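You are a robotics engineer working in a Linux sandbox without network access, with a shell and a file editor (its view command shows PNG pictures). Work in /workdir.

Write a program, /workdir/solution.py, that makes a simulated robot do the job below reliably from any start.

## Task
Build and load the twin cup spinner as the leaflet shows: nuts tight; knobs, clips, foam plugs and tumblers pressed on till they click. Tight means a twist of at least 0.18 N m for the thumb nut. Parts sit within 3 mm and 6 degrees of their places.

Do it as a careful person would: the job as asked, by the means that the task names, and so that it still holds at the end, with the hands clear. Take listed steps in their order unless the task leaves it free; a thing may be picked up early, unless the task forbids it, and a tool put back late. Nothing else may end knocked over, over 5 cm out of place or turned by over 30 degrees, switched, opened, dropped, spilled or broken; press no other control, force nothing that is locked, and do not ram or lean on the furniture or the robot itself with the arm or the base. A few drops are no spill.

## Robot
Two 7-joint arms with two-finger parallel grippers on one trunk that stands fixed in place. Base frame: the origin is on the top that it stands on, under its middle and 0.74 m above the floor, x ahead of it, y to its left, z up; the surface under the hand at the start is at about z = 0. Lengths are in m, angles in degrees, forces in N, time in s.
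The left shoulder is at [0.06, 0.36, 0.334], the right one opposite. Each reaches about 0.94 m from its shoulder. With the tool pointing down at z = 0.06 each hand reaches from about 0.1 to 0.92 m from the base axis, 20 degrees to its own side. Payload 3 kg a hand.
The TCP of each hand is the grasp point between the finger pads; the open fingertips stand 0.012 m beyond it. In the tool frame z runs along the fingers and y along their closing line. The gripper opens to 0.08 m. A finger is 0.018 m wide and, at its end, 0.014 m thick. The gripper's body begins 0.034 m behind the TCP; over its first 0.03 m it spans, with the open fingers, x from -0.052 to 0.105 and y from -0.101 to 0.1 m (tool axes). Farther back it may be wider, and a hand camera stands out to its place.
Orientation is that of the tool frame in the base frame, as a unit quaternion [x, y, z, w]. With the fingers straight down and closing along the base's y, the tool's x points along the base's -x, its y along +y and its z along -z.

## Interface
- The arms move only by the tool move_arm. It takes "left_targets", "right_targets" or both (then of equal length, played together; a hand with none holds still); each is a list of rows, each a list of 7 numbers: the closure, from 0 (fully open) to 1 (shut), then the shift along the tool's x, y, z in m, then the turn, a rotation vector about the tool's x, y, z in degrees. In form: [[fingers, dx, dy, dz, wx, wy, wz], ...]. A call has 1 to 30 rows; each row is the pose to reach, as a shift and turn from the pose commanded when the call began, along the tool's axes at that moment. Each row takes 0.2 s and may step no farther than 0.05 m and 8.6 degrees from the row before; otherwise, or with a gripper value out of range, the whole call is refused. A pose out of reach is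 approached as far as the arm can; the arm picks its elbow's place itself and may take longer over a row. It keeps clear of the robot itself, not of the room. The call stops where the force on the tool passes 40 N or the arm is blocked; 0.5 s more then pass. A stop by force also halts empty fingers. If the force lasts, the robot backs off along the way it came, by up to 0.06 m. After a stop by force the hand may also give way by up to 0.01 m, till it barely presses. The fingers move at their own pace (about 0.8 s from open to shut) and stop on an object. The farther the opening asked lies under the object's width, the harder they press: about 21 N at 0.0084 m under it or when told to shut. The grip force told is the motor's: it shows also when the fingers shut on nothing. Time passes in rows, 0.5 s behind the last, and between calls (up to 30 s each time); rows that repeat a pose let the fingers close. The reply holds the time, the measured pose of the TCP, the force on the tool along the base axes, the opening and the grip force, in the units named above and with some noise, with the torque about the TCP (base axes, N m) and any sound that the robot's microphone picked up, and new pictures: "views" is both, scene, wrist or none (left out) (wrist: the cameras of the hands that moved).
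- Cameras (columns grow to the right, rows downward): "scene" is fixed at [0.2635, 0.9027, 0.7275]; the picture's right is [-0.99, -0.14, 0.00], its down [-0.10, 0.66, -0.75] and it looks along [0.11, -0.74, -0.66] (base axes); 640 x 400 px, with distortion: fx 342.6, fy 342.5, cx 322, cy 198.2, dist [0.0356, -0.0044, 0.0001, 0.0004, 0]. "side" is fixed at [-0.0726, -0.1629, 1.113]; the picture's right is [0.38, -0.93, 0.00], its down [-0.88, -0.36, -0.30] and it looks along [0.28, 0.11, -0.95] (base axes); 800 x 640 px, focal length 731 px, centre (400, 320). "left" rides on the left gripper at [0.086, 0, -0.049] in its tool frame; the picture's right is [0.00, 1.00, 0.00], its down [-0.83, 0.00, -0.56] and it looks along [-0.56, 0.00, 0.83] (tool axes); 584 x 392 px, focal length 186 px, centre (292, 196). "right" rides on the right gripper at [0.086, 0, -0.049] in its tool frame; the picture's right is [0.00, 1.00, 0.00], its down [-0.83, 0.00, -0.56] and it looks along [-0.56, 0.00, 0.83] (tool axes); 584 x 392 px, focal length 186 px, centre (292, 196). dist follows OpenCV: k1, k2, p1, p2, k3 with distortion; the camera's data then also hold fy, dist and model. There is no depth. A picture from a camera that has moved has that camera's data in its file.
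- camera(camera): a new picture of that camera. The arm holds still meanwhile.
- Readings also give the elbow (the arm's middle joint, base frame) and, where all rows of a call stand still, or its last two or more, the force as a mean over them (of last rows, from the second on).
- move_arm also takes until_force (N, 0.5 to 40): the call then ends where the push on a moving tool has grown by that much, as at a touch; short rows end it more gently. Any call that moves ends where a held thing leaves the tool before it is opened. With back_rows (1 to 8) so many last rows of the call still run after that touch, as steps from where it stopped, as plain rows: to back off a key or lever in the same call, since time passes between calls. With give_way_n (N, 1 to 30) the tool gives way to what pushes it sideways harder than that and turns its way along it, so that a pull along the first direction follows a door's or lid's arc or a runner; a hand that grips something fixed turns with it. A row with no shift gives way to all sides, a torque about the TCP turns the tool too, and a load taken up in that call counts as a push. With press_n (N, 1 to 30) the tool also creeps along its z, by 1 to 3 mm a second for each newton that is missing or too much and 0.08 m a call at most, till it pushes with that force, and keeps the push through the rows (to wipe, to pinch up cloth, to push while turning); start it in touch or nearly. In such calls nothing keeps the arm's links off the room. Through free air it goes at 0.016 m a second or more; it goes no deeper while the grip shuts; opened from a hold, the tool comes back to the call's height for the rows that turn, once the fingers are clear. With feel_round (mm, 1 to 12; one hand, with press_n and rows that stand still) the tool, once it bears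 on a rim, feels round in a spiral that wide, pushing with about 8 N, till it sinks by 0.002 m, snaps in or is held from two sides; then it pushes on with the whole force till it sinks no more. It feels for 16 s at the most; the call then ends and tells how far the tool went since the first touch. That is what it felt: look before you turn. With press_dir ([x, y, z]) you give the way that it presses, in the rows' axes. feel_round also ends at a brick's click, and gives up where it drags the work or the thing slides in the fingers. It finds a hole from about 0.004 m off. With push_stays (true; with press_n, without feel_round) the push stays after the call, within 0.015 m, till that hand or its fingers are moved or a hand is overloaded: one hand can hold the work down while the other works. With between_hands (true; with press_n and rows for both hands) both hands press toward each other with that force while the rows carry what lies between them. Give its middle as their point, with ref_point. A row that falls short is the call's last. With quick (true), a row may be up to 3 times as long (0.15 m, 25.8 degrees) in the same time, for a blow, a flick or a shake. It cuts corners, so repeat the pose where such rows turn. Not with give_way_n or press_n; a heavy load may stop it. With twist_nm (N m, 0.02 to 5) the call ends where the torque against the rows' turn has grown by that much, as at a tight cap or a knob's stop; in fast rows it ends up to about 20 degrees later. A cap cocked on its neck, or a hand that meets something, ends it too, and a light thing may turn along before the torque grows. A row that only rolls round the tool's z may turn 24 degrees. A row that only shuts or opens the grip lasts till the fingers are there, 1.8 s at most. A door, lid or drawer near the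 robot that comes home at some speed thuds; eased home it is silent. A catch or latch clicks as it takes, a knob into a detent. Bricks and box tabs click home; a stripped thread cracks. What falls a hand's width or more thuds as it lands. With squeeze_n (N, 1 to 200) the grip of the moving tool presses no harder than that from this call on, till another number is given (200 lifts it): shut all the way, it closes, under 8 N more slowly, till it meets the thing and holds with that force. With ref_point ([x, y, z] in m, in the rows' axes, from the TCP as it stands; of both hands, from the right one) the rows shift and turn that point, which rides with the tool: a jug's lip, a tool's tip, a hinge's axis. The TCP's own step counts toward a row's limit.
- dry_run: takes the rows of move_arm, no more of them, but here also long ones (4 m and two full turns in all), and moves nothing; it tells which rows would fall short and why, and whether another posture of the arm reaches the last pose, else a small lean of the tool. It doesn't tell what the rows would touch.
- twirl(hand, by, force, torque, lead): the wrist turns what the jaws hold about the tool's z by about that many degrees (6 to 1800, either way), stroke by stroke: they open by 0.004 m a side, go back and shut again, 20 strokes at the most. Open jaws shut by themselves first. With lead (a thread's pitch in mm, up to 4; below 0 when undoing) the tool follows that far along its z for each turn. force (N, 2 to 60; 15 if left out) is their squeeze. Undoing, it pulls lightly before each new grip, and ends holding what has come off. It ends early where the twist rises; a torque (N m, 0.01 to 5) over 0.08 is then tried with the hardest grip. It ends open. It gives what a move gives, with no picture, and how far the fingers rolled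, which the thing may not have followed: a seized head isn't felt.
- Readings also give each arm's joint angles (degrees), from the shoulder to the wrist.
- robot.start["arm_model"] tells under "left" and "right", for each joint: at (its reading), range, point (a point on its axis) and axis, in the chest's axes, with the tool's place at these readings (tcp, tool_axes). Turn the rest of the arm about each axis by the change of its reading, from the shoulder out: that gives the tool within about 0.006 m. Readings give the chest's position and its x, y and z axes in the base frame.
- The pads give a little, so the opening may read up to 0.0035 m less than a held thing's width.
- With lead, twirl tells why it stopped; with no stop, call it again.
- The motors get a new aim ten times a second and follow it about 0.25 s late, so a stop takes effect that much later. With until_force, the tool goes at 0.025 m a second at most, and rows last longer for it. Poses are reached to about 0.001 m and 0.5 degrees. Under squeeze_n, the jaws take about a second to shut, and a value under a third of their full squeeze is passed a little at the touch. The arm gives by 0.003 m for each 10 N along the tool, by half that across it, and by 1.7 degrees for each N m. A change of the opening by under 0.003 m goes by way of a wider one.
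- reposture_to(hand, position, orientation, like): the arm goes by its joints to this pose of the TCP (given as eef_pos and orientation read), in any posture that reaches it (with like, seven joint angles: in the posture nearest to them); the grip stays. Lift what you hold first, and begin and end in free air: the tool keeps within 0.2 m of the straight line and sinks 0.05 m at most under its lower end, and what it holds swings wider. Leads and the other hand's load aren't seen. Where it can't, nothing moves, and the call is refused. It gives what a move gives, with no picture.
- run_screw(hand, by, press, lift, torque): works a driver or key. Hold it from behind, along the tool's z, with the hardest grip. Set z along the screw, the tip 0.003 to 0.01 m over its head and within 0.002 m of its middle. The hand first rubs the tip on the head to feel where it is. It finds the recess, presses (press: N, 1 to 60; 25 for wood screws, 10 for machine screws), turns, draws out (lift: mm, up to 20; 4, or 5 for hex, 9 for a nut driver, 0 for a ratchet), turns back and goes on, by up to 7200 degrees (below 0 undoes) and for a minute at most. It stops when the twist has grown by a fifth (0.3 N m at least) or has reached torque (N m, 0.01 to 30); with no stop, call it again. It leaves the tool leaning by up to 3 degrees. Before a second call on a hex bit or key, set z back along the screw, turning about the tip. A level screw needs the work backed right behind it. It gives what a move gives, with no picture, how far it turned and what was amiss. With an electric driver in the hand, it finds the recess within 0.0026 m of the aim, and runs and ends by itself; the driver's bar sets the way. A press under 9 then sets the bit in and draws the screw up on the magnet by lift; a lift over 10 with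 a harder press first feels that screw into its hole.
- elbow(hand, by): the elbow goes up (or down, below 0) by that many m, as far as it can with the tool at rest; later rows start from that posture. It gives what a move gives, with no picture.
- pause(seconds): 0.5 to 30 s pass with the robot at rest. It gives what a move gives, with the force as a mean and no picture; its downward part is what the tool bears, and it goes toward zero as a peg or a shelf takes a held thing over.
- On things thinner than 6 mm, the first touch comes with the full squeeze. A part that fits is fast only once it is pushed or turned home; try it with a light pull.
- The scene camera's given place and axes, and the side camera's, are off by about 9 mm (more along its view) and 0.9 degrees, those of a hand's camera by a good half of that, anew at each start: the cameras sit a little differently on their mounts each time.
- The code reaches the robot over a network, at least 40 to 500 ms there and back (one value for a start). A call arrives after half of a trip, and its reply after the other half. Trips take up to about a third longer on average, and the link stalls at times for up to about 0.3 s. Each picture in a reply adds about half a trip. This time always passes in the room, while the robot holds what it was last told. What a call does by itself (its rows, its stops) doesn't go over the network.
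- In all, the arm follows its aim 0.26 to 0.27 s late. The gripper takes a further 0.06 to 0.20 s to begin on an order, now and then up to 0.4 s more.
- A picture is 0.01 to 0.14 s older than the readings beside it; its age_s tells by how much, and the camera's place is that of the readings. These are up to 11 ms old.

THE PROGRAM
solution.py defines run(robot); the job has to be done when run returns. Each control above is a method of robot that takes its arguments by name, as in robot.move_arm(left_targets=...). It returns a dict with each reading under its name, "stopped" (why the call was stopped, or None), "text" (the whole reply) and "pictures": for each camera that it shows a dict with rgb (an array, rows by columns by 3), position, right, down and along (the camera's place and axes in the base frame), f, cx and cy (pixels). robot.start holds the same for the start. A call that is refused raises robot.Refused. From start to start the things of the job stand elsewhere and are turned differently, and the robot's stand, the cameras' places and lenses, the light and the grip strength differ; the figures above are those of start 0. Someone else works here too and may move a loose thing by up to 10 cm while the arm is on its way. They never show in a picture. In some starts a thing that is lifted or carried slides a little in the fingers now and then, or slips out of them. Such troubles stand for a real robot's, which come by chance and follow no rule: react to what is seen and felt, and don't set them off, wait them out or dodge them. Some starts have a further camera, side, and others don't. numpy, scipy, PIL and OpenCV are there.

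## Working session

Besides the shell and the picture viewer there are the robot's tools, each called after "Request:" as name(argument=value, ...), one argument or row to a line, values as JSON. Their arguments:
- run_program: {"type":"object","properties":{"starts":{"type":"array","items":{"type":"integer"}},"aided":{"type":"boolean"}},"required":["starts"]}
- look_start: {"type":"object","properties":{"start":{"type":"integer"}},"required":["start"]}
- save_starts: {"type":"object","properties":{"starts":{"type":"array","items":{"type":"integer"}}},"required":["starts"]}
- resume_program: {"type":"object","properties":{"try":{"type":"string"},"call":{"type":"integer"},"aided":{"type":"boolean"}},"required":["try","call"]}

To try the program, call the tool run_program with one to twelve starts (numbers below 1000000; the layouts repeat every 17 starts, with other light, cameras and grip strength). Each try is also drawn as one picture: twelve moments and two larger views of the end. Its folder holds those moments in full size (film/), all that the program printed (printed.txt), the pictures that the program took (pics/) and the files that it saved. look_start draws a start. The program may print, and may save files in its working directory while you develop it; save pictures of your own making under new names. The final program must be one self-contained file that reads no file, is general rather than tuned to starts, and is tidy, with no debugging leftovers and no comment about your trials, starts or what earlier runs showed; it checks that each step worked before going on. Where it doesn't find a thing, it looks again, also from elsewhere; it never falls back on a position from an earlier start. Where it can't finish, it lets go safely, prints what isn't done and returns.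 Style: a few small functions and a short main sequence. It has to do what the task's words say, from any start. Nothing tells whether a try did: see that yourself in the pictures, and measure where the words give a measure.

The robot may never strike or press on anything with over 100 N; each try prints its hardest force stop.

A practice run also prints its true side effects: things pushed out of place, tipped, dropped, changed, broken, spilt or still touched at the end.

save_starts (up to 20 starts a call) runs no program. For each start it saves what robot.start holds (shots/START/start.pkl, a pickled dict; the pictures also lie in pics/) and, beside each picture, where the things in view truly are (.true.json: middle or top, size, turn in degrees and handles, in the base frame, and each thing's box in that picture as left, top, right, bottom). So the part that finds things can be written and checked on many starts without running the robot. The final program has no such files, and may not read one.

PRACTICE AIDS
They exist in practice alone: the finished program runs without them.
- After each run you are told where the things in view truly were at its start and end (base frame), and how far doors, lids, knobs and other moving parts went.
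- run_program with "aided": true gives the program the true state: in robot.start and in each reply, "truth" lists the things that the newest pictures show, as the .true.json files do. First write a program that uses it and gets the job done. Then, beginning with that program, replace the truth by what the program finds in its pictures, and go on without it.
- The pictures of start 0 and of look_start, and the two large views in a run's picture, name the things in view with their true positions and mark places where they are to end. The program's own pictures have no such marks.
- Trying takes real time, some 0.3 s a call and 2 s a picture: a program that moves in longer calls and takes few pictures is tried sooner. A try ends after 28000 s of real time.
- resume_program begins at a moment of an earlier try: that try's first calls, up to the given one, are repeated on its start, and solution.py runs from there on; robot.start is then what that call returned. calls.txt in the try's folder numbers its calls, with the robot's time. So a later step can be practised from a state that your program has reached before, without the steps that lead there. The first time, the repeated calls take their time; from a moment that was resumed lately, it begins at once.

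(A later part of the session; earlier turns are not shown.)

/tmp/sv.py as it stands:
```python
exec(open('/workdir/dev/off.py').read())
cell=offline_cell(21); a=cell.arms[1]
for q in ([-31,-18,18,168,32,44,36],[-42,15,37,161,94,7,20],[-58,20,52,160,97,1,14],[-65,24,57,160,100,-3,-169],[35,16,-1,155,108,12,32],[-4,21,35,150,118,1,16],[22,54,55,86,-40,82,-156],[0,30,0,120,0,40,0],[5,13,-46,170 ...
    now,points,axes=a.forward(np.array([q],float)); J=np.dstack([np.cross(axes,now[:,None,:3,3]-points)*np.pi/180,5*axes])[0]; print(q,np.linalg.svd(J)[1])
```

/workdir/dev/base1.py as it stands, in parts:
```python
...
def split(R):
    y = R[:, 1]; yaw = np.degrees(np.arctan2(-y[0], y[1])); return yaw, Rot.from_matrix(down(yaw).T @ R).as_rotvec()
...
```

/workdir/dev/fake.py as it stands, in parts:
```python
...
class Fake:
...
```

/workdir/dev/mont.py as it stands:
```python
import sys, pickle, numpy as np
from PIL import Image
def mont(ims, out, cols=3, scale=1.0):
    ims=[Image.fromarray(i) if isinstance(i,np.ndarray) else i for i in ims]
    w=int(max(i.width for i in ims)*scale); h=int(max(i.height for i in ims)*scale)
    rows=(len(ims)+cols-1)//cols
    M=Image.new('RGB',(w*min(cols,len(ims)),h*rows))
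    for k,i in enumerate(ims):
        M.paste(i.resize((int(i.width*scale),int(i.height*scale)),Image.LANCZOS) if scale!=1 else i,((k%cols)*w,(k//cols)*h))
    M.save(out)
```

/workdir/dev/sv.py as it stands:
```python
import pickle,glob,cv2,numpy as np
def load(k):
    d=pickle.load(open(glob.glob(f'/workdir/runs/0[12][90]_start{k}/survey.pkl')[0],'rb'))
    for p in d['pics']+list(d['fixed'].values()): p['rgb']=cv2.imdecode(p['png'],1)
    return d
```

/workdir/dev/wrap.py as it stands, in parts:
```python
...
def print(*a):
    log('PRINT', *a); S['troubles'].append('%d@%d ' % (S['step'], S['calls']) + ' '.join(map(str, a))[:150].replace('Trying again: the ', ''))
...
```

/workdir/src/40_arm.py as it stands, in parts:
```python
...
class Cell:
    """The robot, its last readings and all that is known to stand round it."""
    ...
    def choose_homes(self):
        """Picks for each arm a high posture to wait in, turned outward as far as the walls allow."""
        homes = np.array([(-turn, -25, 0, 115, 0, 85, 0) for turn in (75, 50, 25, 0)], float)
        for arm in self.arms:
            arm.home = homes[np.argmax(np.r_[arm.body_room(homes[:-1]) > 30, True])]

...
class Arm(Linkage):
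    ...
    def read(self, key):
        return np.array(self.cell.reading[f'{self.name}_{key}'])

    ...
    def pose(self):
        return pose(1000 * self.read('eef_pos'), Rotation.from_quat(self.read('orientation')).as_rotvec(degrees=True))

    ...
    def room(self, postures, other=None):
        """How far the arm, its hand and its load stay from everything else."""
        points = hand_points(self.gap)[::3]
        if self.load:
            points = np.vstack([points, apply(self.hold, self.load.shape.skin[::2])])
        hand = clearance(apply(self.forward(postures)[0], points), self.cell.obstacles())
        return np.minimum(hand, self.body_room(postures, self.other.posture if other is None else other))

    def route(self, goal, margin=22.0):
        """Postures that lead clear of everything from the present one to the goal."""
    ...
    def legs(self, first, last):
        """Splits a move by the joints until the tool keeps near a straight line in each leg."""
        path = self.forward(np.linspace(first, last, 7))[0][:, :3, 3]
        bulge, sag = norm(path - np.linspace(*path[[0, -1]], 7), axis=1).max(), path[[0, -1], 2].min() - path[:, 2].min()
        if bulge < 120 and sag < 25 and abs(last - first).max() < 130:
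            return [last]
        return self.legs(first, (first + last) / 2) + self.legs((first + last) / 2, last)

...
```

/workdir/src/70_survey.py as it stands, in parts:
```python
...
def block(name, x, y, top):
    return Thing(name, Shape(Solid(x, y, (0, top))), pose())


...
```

```bash
cd /workdir; cat runs/040_start70/log.txt | cut -c1-220; cat runs/040_start70/calls.txt | cut -c1-400; echo; cat runs/040_start69/log.txt | cut -c1-220; sed -n 1,30p runs/040_start69/calls.txt | cut -c1-300
```

```text
1 6 PRINT Looking from elsewhere: the right arm took another posture
3 12 PRINT Looking from elsewhere: no free way for the right arm
3 12 PRINT Looking from elsewhere: no free way for the right arm
3 12 PRINT Looking from elsewhere: no free way for the right arm
3 12 PRINT Looking from elsewhere: no free way for the right arm
3 12 PRINT Looking from elsewhere: no free way for the right arm
3 12 PRINT Stopped: the plate was not found. Not done: motor, motor, bridge, nut, nut, nut, knob, knob, saddle, saddle, tray, tray, green arm, pink arm, clip, clip, green plug, pink plug, white tumbler, black tumbler
3 12 PRINT The hands are not clear: no free way for the right arm
1 5.8 s reposture_to
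2 9.2 s reposture_to
3 12.5 s reposture_to

7 12 < 0.68>
7 12 plate [287.5  82.8] [  0.    0.  -75.7] true[0.5 -1.8 0.0]
7 12 walls 734.0 -539.0
11 20 walls 752.0 -347.0
11 20 PRINT Looking from elsewhere: no free way for the right arm
11 20 PRINT Looking from elsewhere: no free way for the right arm
13 26 PRINT Looking from elsewhere: the right arm took another posture
23 49 PRINT Looking from elsewhere: no free way for the right arm
23 49 PRINT Stopped: no camera gets there. Not done: motor, motor, bridge, nut, nut, nut, knob, knob, saddle, saddle, tray, tray, green arm, pink arm, clip, clip, green plug, pink plug, white tumbler, black tumbler
1 1.9 s reposture_to
2 3.8 s reposture_to
3 4.0 s camera
4 7.0 s reposture_to
5 9.8 s reposture_to
6 11.5 s reposture_to
7 11.8 s camera
8 17.0 s reposture_to
9 18.3 s reposture_to
10 19.7 s reposture_to
11 20.0 s camera
12 23.9 s reposture_to
13 26.0 s reposture_to
14 28.9 s reposture_to
15 31.7 s reposture_to
16 34.5 s reposture_to
17 34.8 s camera
18 38.0 s reposture_to
19 38.3 s camera
20 41.2 s reposture_to
21 43.6 s reposture_to
22 46.4 s reposture_to
23 49.2 s reposture_to
```

```bash
cd /workdir; cat src/50_vision.py; cat dev/off.py
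```

```text
# ---------------------------------------------------------------- seeing

ON_BENCH = (8, 8, 0, 0, 0, 8)  # how far a fit may shift and turn a thing


COLOURS = {  # tests on the tints of red and blue and on the lightness
    'gold': lambda r, b, light: (r > 0.02) & (b < -0.09) & (r < 0.03 - b),
    'red': lambda r, b, light: (r > 0.4) & (b < 0.22 * r) & (b > -0.5 * r),
    'pink': lambda r, b, light: (r > 0.25) & (b > 0.22 * r),
    'green': lambda r, b, light: (r < -0.15) & (b < -0.1),
    'blue': lambda r, b, light: (b - r > 0.09) & (r < 0) & (b > 0),
    'black': lambda r, b, light: (light < -0.5) & (np.hypot(r, b) < 0.16),
    'white': lambda r, b, light: (light > -0.9) & (np.hypot(r, b) < 0.08),
}


def grain(tones):
    """Per pixel, how plainly an edge passes, with twice its normal's angle as the phase."""
    smooth = cv2.GaussianBlur(tones, (0, 0), 0.7)
    dx, dy = (cv2.Sobel(smooth, -1, k, 1 - k, scale=1 / 8) for k in (1, 0))
    xx, xy, yy = (cv2.GaussianBlur(a @ np.ones(3, np.float32), (0, 0), 0.8) for a in (dx * dx, dx * dy, dy * dy))
    return (xx - yy + 2j * xy) / (xx + yy + 0.05)


def facing(normals):
    """What to multiply the grain by, so that edges with these normals count as one."""
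    return (normals[..., 0] - 1j * normals[..., 1]) ** 2


class Picture:
    """A hand camera's picture and where the hand was."""

    def __init__(self, arm, shot):
        self.arm, self.gap, self.rgb, self.focal = arm, arm.gap, shot['rgb'], shot['f']
        self.middle = np.array([shot['cx'], shot['cy']]) - 0.5
        self.tool = axes_pose(np.zeros(3), unit(np.array(shot['right'])), unit(np.array(shot['along']))) @ inv(CAMERA)
        self.tool[:3, 3] = arm.pose[:3, 3]
        half = arm.gap / 2
        fingers = [Solid(12, y, z) for thick, z in ((18, (-12, 14)), (33, (-36, -8)))
                   for y in mirrored((half - 1.5, half + thick))]
        self.hand = Thing('hand', Shape(Solid(25, 105, (-100, -32)), *fingers), self.tool)

    @property
    def camera(self):
        return self.tool @ self.arm.mount

    @cached_property
    def tones(self):
        return np.sqrt(self.rgb.astype(np.float32) + 4)

    @cached_property
    def grain(self):
        return grain(self.tones)

    @cached_property
    def clear(self):
        """Per pixel, whether the view goes past the hand."""
        rows, columns = np.mgrid[2:self.rgb.shape[0]:4, 2:self.rgb.shape[1]:4]
        rays = np.c_[(np.c_[columns.ravel(), rows.ravel()] - self.middle) / self.focal, np.ones(rows.size)]
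        seen = self.shows(apply(self.camera, 300 * rays)).reshape(rows.shape)
        return cv2.resize(seen.astype(np.float32), self.rgb.shape[1::-1])

    @cached_property
    def tints(self):
        """Per pixel, the logarithms of red and of blue against green, and of the lightness, all against the bench."""
        red, green, blue = np.log(cv2.GaussianBlur(self.rgb.astype(np.float32), (0, 0), 0.8) + 8).transpose(2, 0, 1)
        tints = np.dstack([red - green, blue - green, (red + green + blue) / 3])
        upper = tints[:300:4, ::4].reshape(-1, 3)
        return tints - np.median(upper[norm(upper[:, :2], axis=1) < 0.25], 0)

    def project(self, points):
        local = apply(inv(self.camera), points)
        return self.focal * local[..., :2] / np.maximum(local[..., 2:], 1) + self.middle

    def sample(self, field, pixels):
        columns, rows = np.moveaxis(np.rint(pixels).astype(int), -1, 0)
        return field[rows.clip(0, field.shape[0] - 1), columns.clip(0, field.shape[1] - 1)]

    def shows(self, points, hiders=()):
        """Which points lie in the picture, with neither the hand nor these things in front."""
        pixels, eye = self.project(points), self.camera[:3, 3]
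        seen = ((pixels > 4) & (pixels < np.array(self.rgb.shape[1::-1]) - 5)).all(1)
        rays = unit(points - eye)
        for thing in (self.hand, *hiders):
            to_local, offset = inv(thing.pose), thing.centre - eye
            near = seen & (offset @ offset - (rays @ offset) ** 2 < norm(thing.shape.size / 2) ** 2)
            if near.any():
                seen[near] = ~thing.shape.hides(apply(to_local, points[near]), apply(to_local, eye)[0])
        return seen

    def outline(self, shape, place, hiders=()):
        """The visible edge points of a shape at a place, with their pixels and normals in the picture."""
        points, tangents = shape.edges(apply(inv(place), self.camera[:3, 3])[0])
        points, tangents = apply(place, points), tangents @ place[:3, :3].T
        seen = self.shows(points, hiders)
        return self.trace(points[seen], tangents[seen])

    def pads(self):
        """The same for the sharp edges of the dark pads on the hand's own fingers."""
        points = np.array([(9, y, 8.95) for y in np.arange(1.5, 8, 0.5)] + [(9, 9.35, z) for z in np.arange(-4.5, 8)])
        points, tangents = points + self.gap / 2 * Y, np.where(points[:, 2:] > 8, Y, Z)
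        return self.trace(apply(self.tool, np.vstack([points, points * (1, -1, 1)])),
                          np.vstack([tangents, tangents]) @ self.tool[:3, :3].T)

    def trace(self, points, tangents):
        pixels = self.project(points)
        return points, pixels, unit(self.project(points + tangents) - pixels)[:, ::-1] * (1, -1)

    def edge_offsets(self, pixels, normals, reach):
        """How far along each normal the likeliest edge lies, and how plain it is (0 to 1)."""
        steps = np.arange(-reach - 2, reach + 2.1, 0.5)
        line = pixels[:, None] + steps[:, None] * normals[:, None]
        beside = (normals[:, ::-1] * (1, -1))[:, None]
        profile = sum(cv2.remap(self.tones, (line + k * beside).astype(np.float32), None, cv2.INTER_CUBIC,
                                borderMode=cv2.BORDER_REPLICATE) for k in (-1, 0, 1)) / 3
        slope = norm(cv2.filter2D(profile, -1, np.array([[-0.1, -0.3, -0.35, 0, 0.35, 0.3, 0.1]])), axis=2)
        before, here, after = slope[:, 3:-5], slope[:, 4:-4], slope[:, 5:-3]
        merit = np.where((here >= before) & (here > after), np.minimum(here, 2), 0)
        best = np.arange(len(merit)), (merit * np.exp(-1.4 * (steps[4:-4] / reach) ** 2)).argmax(1)
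        fine = (before - after)[best] / 4 / np.minimum((before - 2 * here + after)[best], -1e-6)
        return steps[4:-4][best[1]] + fine.clip(-0.5, 0.5), ((merit[best] - 0.1) / 0.5).clip(0, 1)


def fit(thing, pictures, play=ON_BENCH, hiders=(), reaches=(5, 3, 2, 1.5), axes=np.eye(3), calibrate=()):
    """Moves a thing with its riders, and the mounts of the listed arms' cameras, till its edges match the pictures.

    Returns the share of its edges that is found there."""
    play = np.r_[play, [5, 5, 5, 0.6, 0.6, 0.6] * len(calibrate)]
    total, found = np.zeros(len(play)), 0.0
    for reach in reaches:
        rows, offsets, weights, centre = [], [], [], thing.centre
        for picture, piece in itertools.product(pictures, [thing] + thing.riders + [None] * bool(calibrate and reach < 6)):
            points, pixels, normals = picture.pads() if piece is None else picture.outline(
                piece.shape, piece.pose, [hider for hider in hiders if hider is not piece])
            if len(points) < 8:
                continue
            camera = picture.camera
            local = apply(inv(camera), points)
            pull = np.c_[normals, -(normals * local[:, :2]).sum(1) / local[:, 2]] * picture.focal / local[:, 2:]
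            world = pull @ camera[:3, :3].T * (piece is not None)
            mount = -np.c_[pull, np.radians(np.cross(local, pull))]
            rows.append(np.hstack([world @ axes, np.radians(np.cross(points - centre, world)) @ axes]
                                  + [mount * (arm is picture.arm) for arm in calibrate]) * play)
            offset, weight = picture.edge_offsets(pixels, normals, reach)
            offsets.append(offset), weights.append(weight)
        if not rows:
            return 0.0
        rows, offsets, weights = map(np.concatenate, (rows, offsets, weights))
        step = np.zeros(len(play))
        for _ in range(8):
            trust = weights / (1 + ((offsets - rows @ step) * 4 / reach) ** 2)
            step = np.linalg.solve(rows.T * trust @ rows + np.eye(len(play)), rows.T @ (trust * offsets) - total)
        total += step
        found = np.mean(weights * np.exp(-(offsets - rows @ step) ** 2))
        shift, turn, *mounts = (step * play).reshape(-1, 3)
        thing.pose = pose(axes @ shift) @ turn_about(centre, axes @ turn) @ thing.pose
        for k, arm in enumerate(calibrate):
            arm.mount = arm.mount @ pose(*mounts[2 * k:2 * k + 2])
    return found


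def likeness(thing, pictures, hiders=()):
    """How well a thing's edges and colours match the pictures (0 to 1); None if they show too little of it."""
    edges, colours = [], []
    for picture in pictures:
        points, pixels, normals = picture.outline(thing.shape, thing.pose, hiders)
        edges.append((picture.sample(picture.grain, pixels) * facing(normals)).real)
        for colour, points in thing.shape.patches:
            points = points[~thing.shape.hides(points, apply(inv(thing.pose), picture.camera[:3, 3])[0])]
            points = apply(thing.pose, points)
            tints = picture.sample(picture.tints, picture.project(points[picture.shows(points, hiders)]))
            colours.append((colour, COLOURS[colour](*tints.T)))
    shares = [np.concatenate([hits for c, hits in colours if c == colour]) for colour in {c for c, _ in colours}]
    edges = np.concatenate(edges)
    if len(edges) < 25 or not any(map(len, shares)):
        return None
    return edges.mean() * min(1.0, *(hits.mean() / 0.55 for hits in shares if len(hits)))


class Overhead:
    """Pictures of a patch of the bench, merged into views from straight above for any height."""

    def __init__(self, pictures, low, high, step=3.0):
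        self.pictures, self.step, self.layers = pictures, step, {}
        self.grid = np.stack(np.meshgrid(*(np.arange(a, b, step) for a, b in zip(low, high)), 0), -1)[:, :, 0]

    def layer(self, height, colour=None):
        """The share of the pictures that show this colour at this height, or else the grain there."""
        if (height, colour) not in self.layers:
            points, total, weights = self.grid + height * Z, 0, 1e-3
            for picture in self.pictures:
                pixels = picture.project(points).astype(np.float32)
                weight = cv2.remap(picture.clear, pixels, None, cv2.INTER_LINEAR)
                weight *= (300 / norm(points - picture.camera[:3, 3], axis=-1)) ** 2
                view = cv2.remap(picture.tints if colour else picture.tones, pixels, None, cv2.INTER_LINEAR)
                total = total + weight * (COLOURS[colour](*view.transpose(2, 0, 1)) if colour else grain(view))
                weights = weights + weight
            self.layers[height, colour] = (total / (weights + 0.15)).astype(np.float32 if colour else np.complex64)
        return self.layers[height, colour]

    def gather(self, points, cells, colour=None):
        """The layers' values at these points (rows) round each cell (columns)."""
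        offsets = np.rint(points[:, :2] / self.step).astype(int) @ (1, self.grid.shape[1])
        return np.array([self.layer(height, colour).take(cells + offset, mode='clip')
                         for height, offset in zip(np.rint(points[:, 2] / 5) * 5, offsets)])

    def places(self, shape, rest, span, count):
        """The poses in which a shape, resting so and turned by up to the span, best matches from above."""
        points, tangents = shape.edges(apply(inv(rest), 3000 * Z)[0])
        up, tangents = rest[2, :3], tangents @ rest[:3, :3].T
        top = np.flatnonzero((abs(tangents[:, 2]) < 0.5) & (shape.distance(points + 2.5 * up) > 0.05))
        top = top[::len(top) // 90 + 1]
        points, normals = apply(rest, points[top]), np.cross(tangents[top], Z)
        colour, patch = min(shape.patches, key=lambda entry: entry[0] in ('white', 'black'))
        patch = apply(rest, patch[:14])
        reach = int(norm(points[:, :2], axis=1).max() / self.step) + 1
        busy = cv2.blur(abs(self.layer(np.rint(points[:, 2].max() / 5) * 5)), (2 * reach, 2 * reach))
        cells, found = np.flatnonzero(busy > 0.04), []
        for yaw in np.arange(0, span + 0.1, np.degrees(3 * self.step / norm(shape.size[:2]))):
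            turn = pose(turn=yaw * Z)
            score = self.gather(apply(turn, patch), cells, colour).mean(0)
            near, score = cells[score > 0.3], score[score > 0.3].clip(max=0.6)
            score *= (facing(apply(turn, normals)) @ self.gather(apply(turn, points), near)).real / len(points)
            found += [(score[k], near[k], turn) for k in np.argsort(-score)[:60] if score[k] > 0.04]
        places, probes = [], shape.skin[::len(shape.skin) // 40 + 1]
        for score, cell, turn in sorted(found, key=lambda entry: -entry[0])[:600]:
            place = turn @ rest
            place[:3, 3] += self.grid.reshape(-1, 3)[cell]
            if len(places) < count and all(shape.distance(apply(inv(p) @ place, probes)).max() > 8 for p in places):
                places.append(place)
        return places


def overlap(thing, others):
    points = np.vstack([thing.shape.skin[::3], [solid.centre for solid in thing.shape.solids]])
    return clearance(apply(thing.pose, points)[None], others)[0] < -3 or any(
        norm(thing.centre - other.centre) < 15 for other in others)


def search(shape, view, known, count=1, rests=(np.eye(4),), span=360, least=0.25):
    """The best matches of a shape that stand clear of the known things and of each other."""
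    matches = []
    for rest in rests:
        for place in view.places(shape, rest, span, 2 * count + 4):
            thing = Thing('match', shape, place)
            if not overlap(thing, known):
                fit(thing, view.pictures, hiders=known, reaches=(1.3 * view.step, 3, 2))
                matches.append((likeness(thing, view.pictures, known) or 0, thing))
    found = []
    for score, thing in sorted(matches, key=lambda match: -match[0]):
        thing.score = score
        if score > least and len(found) < count and not overlap(thing, known + found):
            found.append(thing)
    return found
"""offline helpers"""
import sys,glob,pickle,time,os
sys.path.insert(0,'/workdir/dev')
for f in sorted(glob.glob('/workdir/src/*.py')): exec(compile(open(f).read(),f,'exec'))
exec(open('/workdir/dev/fake.py').read())
import sv
from mont import mont
np.set_printoptions(precision=2,suppress=True,linewidth=170)
class Stub:
    def __init__(s,name): s.name=name; s.mount=CAMERA
def old_survey(k,cal=True):
    d=sv.load(k); arms={h:Stub(h) for h in('left','right')}; pics=[]
    for p in d['pics']:
        a=arms[p['hand']]; a.pose=p['tool']; a.gap=p['gap']; P=Picture(a,p); P.tag=p['tag']; pics.append(P)
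    if cal and os.path.exists('/workdir/dev/cal.pkl'):
        c=pickle.load(open('/workdir/dev/cal.pkl','rb'))[k]
        for h in arms: arms[h].mount=c[h]
        d['plate']=c['plate']
    return d,arms,pics
SH={'spinner base plate':PLATE,'support bridge':BRIDGE,'spinner motor':MOTOR,'bearing saddle':SADDLE,'drip tray':TRAY,'pink collar arm':ARMS['pink'],'green collar arm':ARMS['green'],'speed knob':KNOB,'keeper clip':CLIP,'pink foam plug':PLUGS['pink'],'black skinny tumbler':TUMBLERS['black']}
def true_things(truth):
    out=[]
    for t in truth:
        n=t['name']; x,y,z=1000*np.array(t['centre']); yaw=t['yaw']
        if 'collar' in n: yaw+=90 if 'pink' in n else -90
        out.append(Thing(n,SH[n],pose((x,y,27 if 'collar' in n else 0),yaw*Z)))
    return out
def yaw_of(T): return np.degrees(np.arctan2(T[1,0],T[0,0]))
def draw(P,things,k=1,crop=None,hiders=(),size=300):
    uv=np.vstack([P.outline(t.shape,t.pose,hiders)[1] for t in things]); im=(255*(P.rgb/255.)**.75).astype('u1')
    if crop is not None:
        c=(uv.min(0)+uv.max(0))/2; k=size/((uv.max(0)-uv.min(0)).max()+crop); o=size/2-k*c; sz=(size,size)
    else: o=np.array([k/2-.5]*2); sz=(int(584*k),int(392*k))
    im=cv2.warpAffine(im,np.array([[k,0,o[0]],[0,k,o[1]]]),sz,flags=cv2.INTER_CUBIC)
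    for p in (uv*k+o).round().astype(int): cv2.circle(im,(int(p[0]),int(p[1])),0,(0,255,255),-1)
    return im
NAMES=dict(gplug='green plug',pplug='pink plug',btum='black tumbler',wtum='white tumbler',garm='green arm',parm='pink arm')
WALL={17:(-527,732),18:(-529,732),20:(-828,733),23:(-978,686),24:(-528,734),25:(-927,735),28:(-827,734),31:(-880,683),33:(-828,733)}
def offline_cell(k):
    r=Fake(k%17); cell=Cell(r); F=pickle.load(open(f'/workdir/dev/found{k}.pkl','rb'))
    side,back=WALL.get(k,(-1028,733)); cell.plate.pose=F[0][1]
    cell.room=dict(leaflet=Thing('leaflet',LEAFLET_STAND,F[1][1]),back=Thing('wall',Shape(Solid((back+10,2000),2000,(0,2000))),pose()),side=Thing('wall',Shape(Solid(2000,(-2000,side-10),(0,2000))),pose()))
    cell.parts=[Part(NAMES.get(n,n)) for n,p in F[2:]]
    for q,(n,p) in zip(cell.parts,F[2:]): q.pose=p; q.astray=False
    if k==28: [p for p in cell.parts if p.name=='saddle'][1].pose=pose((570,39,0),-66*Z)
    A=[p for p in cell.parts if 'arm' in p.name]; R=A[0].pose.copy(); R[:3,3]=(A[0].pose[:3,3]+A[1].pose[:3,3])/2*(1,1,0); cell.room['rack']=Thing('rack',RACK,R)
    cell.choose_homes()
    for a in cell.arms: r.put(a.name,a.home)
    cell.reading=r.state
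    return cell
def tilt(T): return int(np.degrees(np.arccos(np.clip(-T[2,2],-1,1)))+.5)*(1 if T[2,0]>0 else -1)
from PIL import Image
def run_looks(run):
    """pictures of a run, with stubs for arms"""
    L=pickle.load(open(f'/workdir/runs/{run}/looks.pkl','rb')); arms={h:Stub(h) for h in('left','right')}; out={}
    F=[f[:-4] for f in sorted(glob.glob(f'/workdir/runs/{run}/pics/*.png'),key=lambda f:int(os.path.basename(f).split('_')[0])) if not os.path.basename(f).startswith('000') and re.search('left|right',f[-10:])]
    if len(F)!=len(L): print('pics',len(F),'looks',len(L))
    for l,f in zip(L[::-1],F[::-1]) if len(F)>len(L) else zip(L,F):
        assert f.endswith(l['arm']),(f,l['arm'],l['call']); out[l['call']]=(l,f)
    class Lazy(dict):
        def __missing__(s,c):
            l,f=out[c]; j=json.load(open(f+'.json')); a=arms[l['arm']]; a.pose=l['tool']; a.gap=l['gap']
            j=dict(j); j['rgb']=np.array(Image.open(f+'.png').convert('RGB')); P=Picture(a,j); P.j=j; P.l=l; P.call=c; s[c]=P; return P
    for c,(l,f) in out.items(): arms[l['arm']].mount=l['mount']
    return Lazy(),arms,{c:v[0] for c,v in out.items()}
def mnt(a): return np.r_[(inv(CAMERA)@a.mount)[:3,3],turn_of(inv(CAMERA)@a.mount)]
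def parts_of(l):
    out=[]
    for n,p,placed,astray,held in l['parts']:
        q=Part(n); q.pose=p; q.astray=astray; q.held=held; q.place=np.eye(4) if placed else None; out.append(q)
    return out
class R0:
    class Refused(Exception): pass
def state_cell(run,name,layout):
    st=pickle.load(open(f'/workdir/runs/{run}/state_{name}.pkl','rb')); r=Fake(layout); r.start={**r.start,**st['start']}; r.state=dict(r.start); r.L={h:Linkage(r.start,h) for h in('left','right')}
    cell=Cell(r); cell.plate.pose=st['plate']; shapes=dict(wall=Shape(Solid((8,2000),2000,(0,2000))),leaflet=LEAFLET_STAND,rack=RACK)
    cell.room={k:Thing(n,shapes[n],p) for k,(n,p) in st['room'].items()}; cell.parts=[Part(p[0]) for p in st['parts']]
    for p,(_,*v) in zip(cell.parts,st['parts']): p.pose,p.place,p.astray=v
    cell.plate.riders=[p for p in cell.parts if p.place is not None]
    for a,v in zip(cell.arms,st['arms']): a.mount,a.home,a.closure=v[:3]; r.put(a.name,v[3] if len(v)>3 else a.home)
    cell.reading=r.state
    return cell
```

```bash
cd /workdir; cat dev/fake.py; ls runs/040_start70 runs/040_start70/pics; cat dev/p1.py
```

```text
"""kinematic stand-in for the robot, for offline planner tests"""
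import pickle, json
class Fake:
    class Refused(Exception): pass
    def __init__(s, k):
        s.start = pickle.load(open(f'/workdir/shots/{k}/start.pkl', 'rb')); s.state = dict(s.start)
        seen = {}
        for c in ('scene', 'side', 'left', 'right'):
            j = json.load(open(f'/workdir/shots/{k}/pics/000_{c}.true.json')); j = j['things'] if isinstance(j, dict) else j
            for t in j: seen[(t['name'], tuple(t['centre']))] = t
        s.start['truth'] = list(seen.values()); s.L = {h: Linkage(s.start, h) for h in ('left', 'right')}; s.calls = 0
    def put(s, h, q):
        T = s.L[h].forward(q[None])[0][0]; s.state = dict(s.state); s.calls += 1
        s.state['clock'] += .8 + abs(q - s.state[h + '_joint angles']).max() / 42
        s.state.update({h + '_joint angles': q.tolist(), h + '_eef_pos': (T[:3, 3] / 1e3).tolist(), h + '_orientation': Rotation.from_matrix(T[:3, :3]).as_quat().tolist()})
        return s.state
    def reposture_to(s, hand, position, orientation, like): return s.put(hand, np.array(like))
    def camera(s, camera): return dict(pictures=s.start['pictures'])
runs/040_start70:
calls.txt
film
film.png
log.txt
looks.pkl
pics
printed.txt
solution.py

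runs/040_start70/pics:
000_left.json
000_left.png
000_right.json
000_right.png
000_scene.json
000_scene.png
000_side.json
000_side.png
exec(open('/workdir/dev/off.py').read())
for k in eval(sys.argv[1]):
    cell=offline_cell(k); t0=time.time(); out=[]; P0=cell.plate.pose
    def drag_plate(cell,way,goal): cell.plate.pose=goal
    if len(sys.argv)<3: make_room(cell,cell.plate.pose)
    fixed=[t for t in cell.obstacles(cell.plate,*cell.parts) if t.name!='bench']; staying=[p for p in cell.parts if p.name not in('motor','bridge','nut')]
    if len(sys.argv)>2: sp=apply(cell.plate.pose,hand_space()); print(clearance(sp,fixed).round(),clearance(sp[:6],staying).round())
    for name,place in leaflet_steps():
        goal=cell.plate.pose@place; entry=cell.plate.pose[:3,:3]@KINDS[name].entry; n=name.split()[-1][:3]
        for _ in range(4):
            try: a,b,final=plan_pick(cell,[p for p in cell.parts if p.name==name and p.place is None],goal,entry)
            except Trouble: out.append(n+' NONE'); p=[p for p in cell.parts if p.name==name and p.place is None][0]; break
            p=a.part; p.pose=b.place; out.append('%s %s%d %d/%d%s'%(p.name.split()[-1][:3],a.arm.name[0],a.cost+b.cost,tilt(a.path[0]),tilt(b.path[0]),'' if final else ' REL'))
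            if final: break
        else: out.append(n+' NONE4'); p=[p for p in cell.parts if p.name==name and p.place is None][0]
        p.pose=goal; p.place=place
        if name=='nut':
            w,s=plan_strokes(cell,p,pose(-6.7*Z)@goal); out[-1]+=' s%d %s%d %d'%(s,w.arm.name[0],w.cost,tilt(w.path[0])) if w else ' NOSTROKE'
    print(k%17,round(time.time()-t0),'DRAG %s %d|'%((cell.plate.pose-P0)[:2,3].round(),yaw_of(cell.plate.pose)-yaw_of(P0))+'|'.join(out),flush=True)
```

View /workdir/runs/040_start70/film.png

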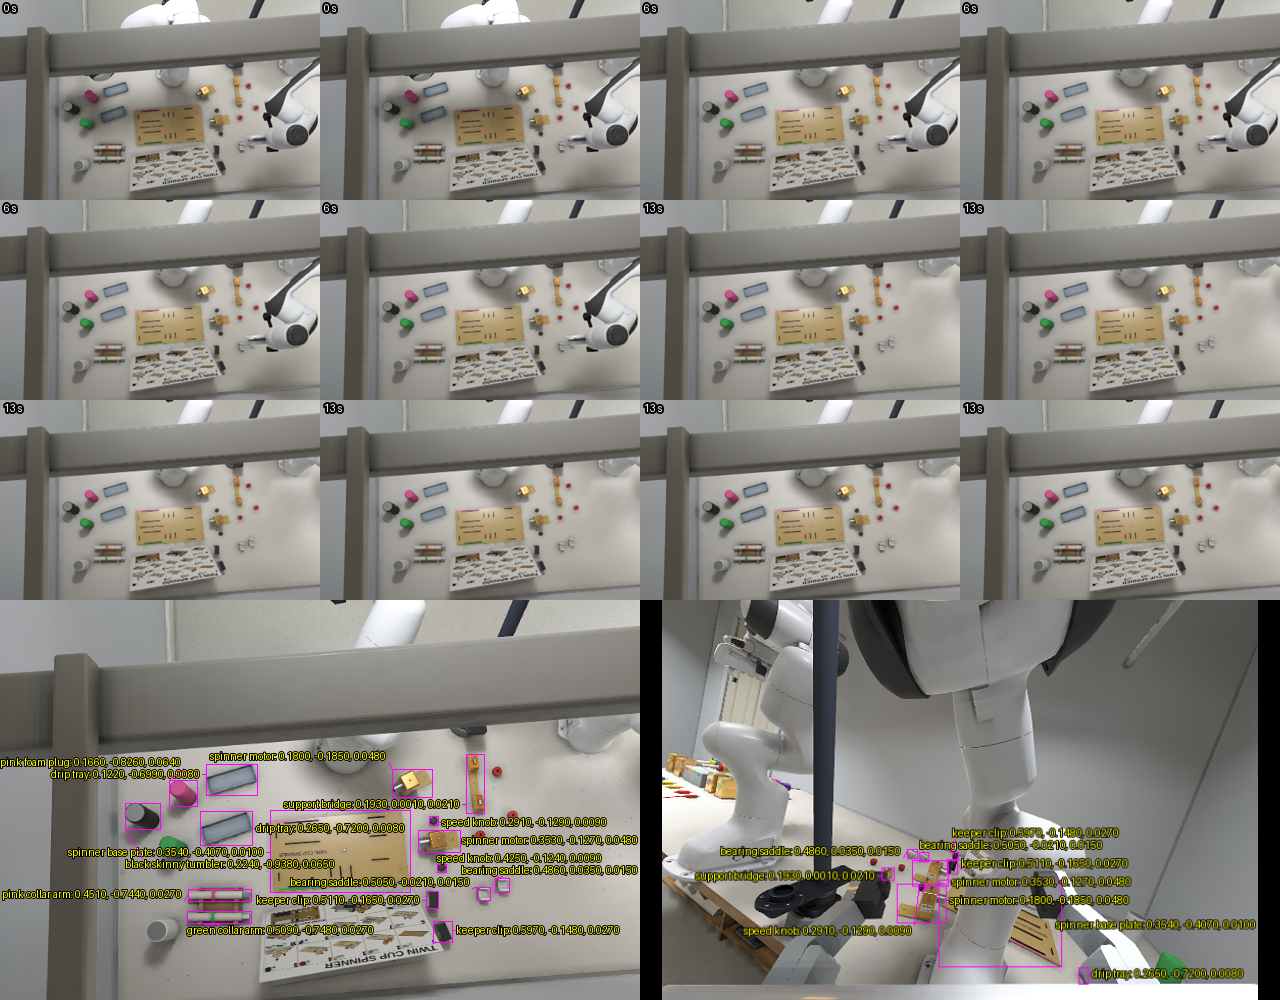

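Request:
save_starts(
  starts=[69,70],
)

```text
shots/69: start.pkl, pics/000_scene.true.json, pics/000_right.true.json, pics/000_left.true.json, pics/000_side.true.json
shots/70: start.pkl, pics/000_scene.true.json, pics/000_right.true.json, pics/000_left.true.json, pics/000_side.true.json
```

```bash
cd /workdir; cat > /tmp/s70.py <<'E'
exec(open('/workdir/dev/off.py').read())
for k in (70,69):
    r=Fake(k); cell=Cell(r)
    cell.room = {'unseen': block('unseen', (100, 2000), 2000, 135), 'leaflet': block('leaflet', (400, 2000), 2000, 280),
                 'back': block('wall', (680, 2000), 2000, 2000), 'side': block('wall', 2000, (-2000, -530), 2000)}
    cell.choose_homes()
    for a in cell.arms: print(k,a.name,a.posture,a.home,a.pose[:3,3], a.room(np.array([a.posture,a.home])))
    a=cell.arms[1]
    print(a.low,a.high)
    if k==70:
        rt=a.route(a.home); print(rt)
        last=a.posture
        for v in rt: print(a.legs(last,v)); last=v
E
OMP_NUM_THREADS=1 python /tmp/s70.py; cat runs/040_start70/printed.txt | head; grep -a -n "took another\|no free way" runs/0[34]*/log.txt | cut -c1-150
```

```text
70 left [ 37.2   2.9   4.3 113.6  -0.2  63.6  41.6] [-75. -25.   0. 115.   0.  85.   0.] [485.1 -14.7 341.4] [40. 40.]
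70 right [-89.5 -16.2   0.7 148.1   0.3  48.  -89. ] [  0. -25.   0. 115.   0.  85.   0.] [  69.  -779.7  257.9] [-353.84   40.  ]
[-164.  -99. -164.    6. -164.  -33. -209.] [164.  99. 164. 174. 164. 179. 119.]
[array([ -49.83,  -48.33, -120.15,  116.2 ,   -1.34,  162.87,   27.15]), array([-15.09, -87.  ,  61.53,  74.85,  65.07, 117.91,  79.67]), array([  0., -25.,   0., 115.,   0.,  85.,   0.])]
[array([ -49.83,  -48.33, -120.15,  116.2 ,   -1.34,  162.87,   27.15])]
[array([-41.14, -58.  , -74.73, 105.86,  15.26, 151.63,  40.28]), array([-32.46, -67.67, -29.31,  95.52,  31.86, 140.39,  53.41]), array([-23.77, -77.33,  16.11,  85.18,  48.47, 129.15,  66.54]), array([-15.09, -87.  ,  61.53,  74.85,  65.07, 117.91,  79.67])]
[array([ -7.54, -56.  ,  30.76,  94.92,  32.53, 101.46,  39.83]), array([  0., -25.,   0., 115.,   0.,  85.,   0.])]
69 left [ 45.4   7.5 -17.7 122.8   3.   50.1  26. ] [-75. -25.   0. 115.   0.  85.   0.] [551.1  98.  247.3] [-45.14  40.  ]
69 right [  2.  -11.6   3.8 133.7   0.9  57.9   5.2] [  0. -25.   0. 115.   0.  85.   0.] [ 532.2 -311.2  318.6] [26.75 40.  ]
[-164.  -99. -164.    6. -164.  -33. -209.] [164.  99. 164. 174. 164. 179. 119.]
step 0 cpu 11 MB 101 | 0@1 Looking from elsewhere: the right arm took another posture | 0@3 Looking from elsewhere: no free way for the right arm | 0@3 Looking from elsewhere: no free way for the right arm | 0@3 Looking from elsewhere: no free way for the right arm | 0@3 Looking from elsewhere: no free way for the right arm | 0@3 Looking from elsewhere: no free way for the right arm | 0@3 Stopped: the plate was not found. Not done: motor, motor, bridge, nut, nut, nut, knob, knob, saddle, saddle, tray, tray, green arm, pink arm, clip, cl | 0@3 The hands are not clear: no free way for the right arm
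runs/034_start36/log.txt:157:543 908 PRINT Trying again: the right arm took another posture
runs/034_start36/log.txt:159:547 916 PRINT Trying again: the right arm took another posture
runs/034_start43/log.txt:5:13 24 PRINT Looking from elsewhere: no free way for the left arm
runs/036_start64/log.txt:93:[0.0 25.3 F3][0.0 25.0 F4][0.0 25.0 F3][0.0 25.5 F1][0.0 24.9 F3][0.0 25.1 F2][0.0 25.3 F2][0.0 24.7 F1][0.0 25.3 F4][0.0 
runs/036_start64/log.txt:149:[0.0 25.1 F1][0.0 25.4 F3][0.0 24.4 F3][0.0 25.4 F2][0.0 25.0 F1][0.0 25.3 F2][0.0 25.5 F2][0.0 24.3 F3][0.0 25.2 F1][0.0
runs/036_start64/log.txt:386:1128 2333 PRINT Trying again: no free way for the right arm
runs/036_start64/log.txt:388:1129 2338 PRINT Trying again: no free way for the right arm
runs/037_start57/log.txt:47:150 313 PRINT Trying again: the right arm took another posture
runs/037_start57/log.txt:55:177 372 PRINT Trying again: the right arm took another posture
runs/037_start57/log.txt:57:182 383 PRINT Trying again: the right arm took another posture
runs/038_start25/log.txt:25:153 226 T the right arm took another posture
runs/038_start8/log.txt:3:19 34 T no free way for the right arm
runs/038_start8/log.txt:11:74 125 T the right arm took another posture
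runs/040_start69/log.txt:5:11 20 PRINT Looking from elsewhere: no free way for the right arm
runs/040_start69/log.txt:6:11 20 PRINT Looking from elsewhere: no free way for the right arm
runs/040_start69/log.txt:7:13 26 PRINT Looking from elsewhere: the right arm took another posture
runs/040_start69/log.txt:8:23 49 PRINT Looking from elsewhere: no free way for the right arm
runs/040_start70/log.txt:1:1 6 PRINT Looking from elsewhere: the right arm took another posture
runs/040_start70/log.txt:2:3 12 PRINT Looking from elsewhere: no free way for the right arm
runs/040_start70/log.txt:3:3 12 PRINT Looking from elsewhere: no free way for the right arm
runs/040_start70/log.txt:4:3 12 PRINT Looking from elsewhere: no free way for the right arm
runs/040_start70/log.txt:5:3 12 PRINT Looking from elsewhere: no free way for the right arm
runs/040_start70/log.txt:6:3 12 PRINT Looking from elsewhere: no free way for the right arm
runs/040_start70/log.txt:8:3 12 PRINT The hands are not clear: no free way for the right arm
runs/040_start80/log.txt:227:979 2057 PRINT Trying again: the right arm took another posture
```

```bash
cd /workdir; sed -n 215,240p runs/040_start80/log.txt | cut -c1-200; sed -n 970,990p runs/040_start80/calls.txt; python - <<'E'
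import pickle,glob,numpy as np
np.set_printoptions(precision=0,suppress=True,linewidth=170)
L=pickle.load(open('/workdir/runs/040_start80/looks.pkl','rb'))
for l in L:
    if 965<l['call']<1000: print(l['call'],l['arm'],l['q'],l['tool'][:3,3],l['load'])
for f in sorted(glob.glob('/workdir/shots/*/start.pkl'),key=lambda f:int(f.split('/')[-2])):
    s=pickle.load(open(f,'rb')); print(f.split('/')[-2],np.array(s['left_joint angles']),1000*np.array(s['left_eef_pos']),np.array(s['right_joint angles']),1000*np.array(s['right_eef_pos']), 'side' in s['pictures'])
E
```

```text
957 2017   plate [-0.0 0.0 0.0/-0.0] fit [-0.0 0.0 0.5/-0.0] found 0.67 true[-0.1 0.5 0.0]
962 2026   push 4  left 0.0 side [-0.6 -0.   0. ] F [-0.3  0.1  4. ] T [ 4. -2. -1.] 
963 2028   push 8  left 0.0 side [-0.6 -0.1  0. ] F [-0.6 -2.2  7.6] T [ 7. -7.  0.] 
967 2033   mounted
968 2033   plate [0.1 -0.1 0.0/-0.1] fit [0.2 -0.2 0.3/-0.1] found 0.74 true[-0.2 0.6 0.0]
968 2033   seated True saddle [0.0 -0.7 1.4/-0.3] [1.4 1.9] 0.75 true[0.0 0.2 0.0]
968 2033 == step 10 install saddle cpu 138
968 2033 take saddle right cost 58 tilt 45 gap 40 width 24 at [  0. -14.  24.]
972 2042   spot saddle [-0.2 -0.0 0.0/0.1] like 0.63 fit [-0.3 -0.0 -0.0/0.3] true[0.9 0.4 0.0]
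974 2048   spot saddle [0.2 0.1 0.0/0.2] like 0.78 fit [0.4 0.3 0.0/0.5] true[0.7 0.3 0.0]
978 2054   taken gap 23.5 grip 43.2 F [-0.7  0.3 -0.4] slid [-0.6  0.   0.6]
978 2054 mount saddle right cost 63 tilt 45 gap 31 width 24 at [  0. -14.  24.]
979 2057 PRINT Trying again: the right arm took another posture
980 2058 mount saddle right cost 94 tilt 45 gap 31 width 24 at [  0.  -14.   24.8]
982 2061   hold 66 0.80 gap 23.5 true[-0.2 0.2 0.0]
982 2061   plate [0.0 0.1 0.0/0.0] fit [0.1 0.2 0.0/0.1] found 0.84 true[-0.2 0.5 0.0]
984 2066   hold 66 0.79 gap 23.5 true[-0.8 -0.1 -0.2]
984 2066   plate [-0.0 0.1 0.0/0.0] fit [-0.0 0.3 -0.0/0.1] found 0.75 true[-0.2 0.4 0.0]
986 2068   hold 66 0.79 gap 23.5 true[-0.3 0.0 -0.7]
986 2068   plate [-0.0 0.2 0.0/0.0] fit [-0.1 0.3 0.4/0.0] found 0.72 true[-0.2 0.2 0.0]
989 2077   push 4  left -0.1 side [ 0.1 -0.7  0. ] F [-0.6 -0.7  4.2] T [ 0. -5. -4.] 
990 2079   push 8  left -0.1 side [ 0.1 -0.8  0. ] F [-0.1 -1.5  9.2] T [-3. -4. -1.] 
994 2084   mounted
995 2084   plate [0.0 -0.2 0.0/0.0] fit [0.1 -0.3 0.7/0.0] found 0.79 true[-0.2 0.4 0.0]
995 2084   seated True saddle [0.5 -0.1 1.0/0.6] [1.1 0.7] 0.65 true[-0.2 -0.0 0.0]
995 2084 == step 11 install tray cpu 142
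970 2039.4 s reposture_to
971 2042.5 s reposture_to
972 2042.7 s camera
973 2048.3 s move_arm
974 2048.6 s camera
975 2050.5 s move_arm
976 2051.7 s move_arm
977 2052.0 s camera
978 2054.2 s move_arm
979 2056.7 s reposture_to
980 2058.1 s move_arm
981 2061.1 s reposture_to
982 2061.4 s camera
983 2065.5 s move_arm
984 2065.8 s camera
985 2068.2 s move_arm
986 2068.5 s camera
987 2072.6 s move_arm
988 2074.6 s move_arm
989 2076.6 s move_arm
990 2078.6 s move_arm
968 right [ 33.  -8. -57. 156.  44.  55.  37.] [ 409. -398.  163.] None
972 right [ -16.    3.   54.  148. -130.   20.  -36.] [421. -66. 160.] None
974 right [ -11.   31.   47.  146. -144.   43.  -35.] [421. -66.  47.] None
977 right [ -11.   36.   45.  145. -146.   47.  -36.] [421. -68.  25.] saddle
982 right [ 14.  -4. -20. 153.  -3.  76.  -0.] [ 305. -391.  161.] saddle
984 right [ 13.   7. -18. 153.   0.  65.  -3.] [ 306. -390.   98.] saddle
986 right [ 13.  11. -18. 152.   2.  62.  -4.] [ 305. -391.   78.] saddle
995 right [ 12.  -4. -19. 153.  -3.  76.   0.] [ 305. -392.  161.] None
998 right [-41.   3. -17. 139.   6.  53.  12.] [ 302. -722.  176.] None
0 [ 27.   5.   4. 112.  -0.  63.  31.] [556.  65. 335.] [  1. -17.   2. 148.   1.  49.   2.] [ 478. -341.  262.] True
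1 [ 16.   3.   4. 123.  -0.  54.  21.] [573. 170. 277.] [ -6. -13.   0. 136.   0.  57.  -6.] [ 523. -405.  313.] True
2 [26. 27.  7. 85. -4. 69. 34.] [648.  -2. 311.] [-87. -23.  -1. 141.  -1.  62. -88.] [  69. -780.  344.] True
3 [ 14.  20.  36.  97. -13.  67.  54.] [ 508. -102.  325.] [-26. -29.   0. 149.   0.  60. -25.] [ 406. -522.  320.] True
4 [36. 18.  9. 93. -3. 69. 45.] [535. -88. 338.] [-86. -23.  -2. 140.  -1.  62. -88.] [  69. -780.  345.] True
5 [ 37.  10.   5. 105.  -1.  65.  43.] [512. -48. 335.] [-50. -22. -20. 144.  -9.  57. -64.] [ 193. -758.  311.] True
6 [40. 24.  5. 90. -2. 66. 45.] [ 550. -107.  298.] [-86. -23.  -2. 140.  -1.  62. -88.] [  69. -780.  345.] True
7 [ 14.  10.   6. 104.  -1.  66.  21.] [629. 151. 344.] [  6. -16.   9. 152.   4.  44.  12.] [ 454. -260.  236.] True
8 [41. 22.  2. 87. -1. 70. 44.] [ 550. -102.  335.] [-28. -43.   4. 161.   4.  62. -26.] [ 344. -484.  306.] True
9 [29. 21.  5. 99. -2. 60. 35.] [605.   0. 270.] [-89. -20.  -0. 145.   0.  55. -89.] [  69. -780.  298.] True
10 [ 37.  10.   5. 103.  -1.  66.  42.] [515. -46. 345.] [-88. -21.  -0. 144.  -0.  57. -89.] [  69. -780.  312.] True
11 [30. 30.  5. 80. -3. 70. 35.] [646. -34. 305.] [-30. -24.   2. 153.   1.  51. -29.] [ 400. -540.  270.] True
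12 [40. 23.  5. 87. -2. 70. 45.] [ 549. -109.  329.] [-87. -16.  -2. 148.  -1.  48. -88.] [  69. -780.  260.] True
13 [36. 18.  4. 99. -2. 63. 40.] [558. -47. 305.] [-90. -16.   1. 148.   0.  48. -89.] [  69. -780.  260.] True
14 [  8.  33.  44.  92. -24.  66.  58.] [ 550. -106.  270.] [-22. -38.   0. 152.   0.  66. -22.] [ 378. -487.  344.] True
15 [35. 21.  7. 95. -3. 64. 44.] [554. -79. 298.] [-18. -27.  -0. 144.  -0.  63. -19.] [ 439. -489.  345.] True
16 [31. 29.  3. 85. -2. 66. 34.] [643. -24. 282.] [  3. -48. -17. 162. -14.  66.  -3.] [ 348. -437.  313.] True
69 [ 45.   8. -18. 123.   3.  50.  26.] [551.  98. 247.] [  2. -12.   4. 134.   1.  58.   5.] [ 532. -311.  319.] True
70 [ 37.   3.   4. 114.  -0.  64.  42.] [485. -15. 341.] [-90. -16.   1. 148.   0.  48. -89.] [  69. -780.  258.] True
```

```bash
cd /workdir; cat dev/sh.py; python dev/sh.py 040_start69 a 3 7 11; grep -a walls runs/040_*/log.txt | cut -c6-100 | awk '{printf "%s %s %s;", $1, $4, $5} END {print ""}'
```

```text
"""sh.py run mode calls... : pictures with the load (mode l), a named part, or all (a) drawn"""
exec(open('/workdir/dev/off.py').read())
P,arms,L=run_looks(sys.argv[1]); mode=sys.argv[2]; ims=[]
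for c in map(int,sys.argv[3:]):
    c=min(L,key=lambda k:abs(k-c)); l=L[c]; p=P[c]; parts=parts_of(l)
    for q in parts:
        if q.held: q.pose=p.tool@l['hold']
    if mode=='l' and l['load']: im=draw(p,[q for q in parts if q.held],crop=70,size=400)
    elif mode in 'rl': im=(255*(p.rgb/255.)**.75).astype('u1')
    elif mode=='a': im=draw(p,[q for q in parts if not q.astray]+[Thing('p',PLATE,l['plate'])],1.4)
    else: im=draw(p,[min([q for q in parts if mode in q.name],key=lambda q:norm(q.centre-p.tool[:3,3]))],crop=90,size=400)
    im=np.ascontiguousarray(im); cv2.putText(im,'%d %s'%(c,l['arm'][0]),(3,14),0,.5,(255,255,0),1); ims.append(im)
mont(ims,'/workdir/v/a.png',dict(r=3,a=2).get(mode,4))
040_start68/log.txt:7 734.0 -531.0;040_start68/log.txt:9 734.0 -543.0;040_start68/log.txt:53 734.0 -530.0;040_start69/log.txt:7 734.0 -539.0;040_start69/log.txt:11 752.0 -347.0;040_start71/log.txt:8 761.0 -847.0;040_start71/log.txt:10 743.0 -847.0;040_start71/log.txt:51 733.0 -829.0;040_start73/log.txt:7 757.0 -846.0;040_start73/log.txt:9 757.0 -1048.0;040_start73/log.txt:53 733.0 -1030.0;040_start74/log.txt:7 696.0 -808.0;040_start74/log.txt:9 698.0 -976.0;040_start74/log.txt:54 684.0 -979.0;040_start77/log.txt:9 740.0 -843.0;040_start77/log.txt:11 732.0 -1055.0;040_start77/log.txt:56 734.0 -1029.0;040_start79/log.txt:7 731.0 -829.0;040_start79/log.txt:9 735.0 -839.0;040_start79/log.txt:53 734.0 -830.0;040_start80/log.txt:9 734.0 -849.0;040_start80/log.txt:11 732.0 -1037.0;040_start80/log.txt:58 734.0 -1030.0;040_start81/log.txt:9 739.0 -838.0;040_start81/log.txt:11 741.0 -1026.0;040_start81/log.txt:52 734.0 -1030.0;040_start82/log.txt:7 702.0 -866.0;040_start82/log.txt:9 702.0 -872.0;040_start82/log.txt:57 683.0 -879.0;040_start84/log.txt:7 743.0 -817.0;040_start84/log.txt:9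 747.0 -827.0;040_start84/log.txt:53 733.0 -828.0;Traceback (most recent call last):
    m, n = a.shape[-2:]
    ^^^^
ValueError: not enough values to unpack (expected 2, got 0)

During handling of the above exception, another exception occurred:

Traceback (most recent call last):
  File "/workdir/dev/sh.py", line 10, in <module>
    elif mode=='a': im=draw(p,[q for q in parts if not q.astray]+[Thing('p',PLATE,l['plate'])],1.4)
                       ~~~~^^^^^^^^^^^^^^^^^^^^^^^^^^^^^^^^^^^^^^^^^^^^^^^^^^^^^^^^^^^^^^^^^^^^^^^^
  File "<string>", line 30, in draw
  File "/workdir/src/50_vision.py", line 94, in outline
    points, tangents = shape.edges(apply(inv(place), self.camera[:3, 3])[0])
                                         ~~~^^^^^^^
numpy.linalg.LinAlgError: 0-dimensional array given. Array must be at least two-dimensional
```

```bash
cd /workdir; python dev/sh.py 040_start69 r 3 7 11
```

```text
(no output)
```

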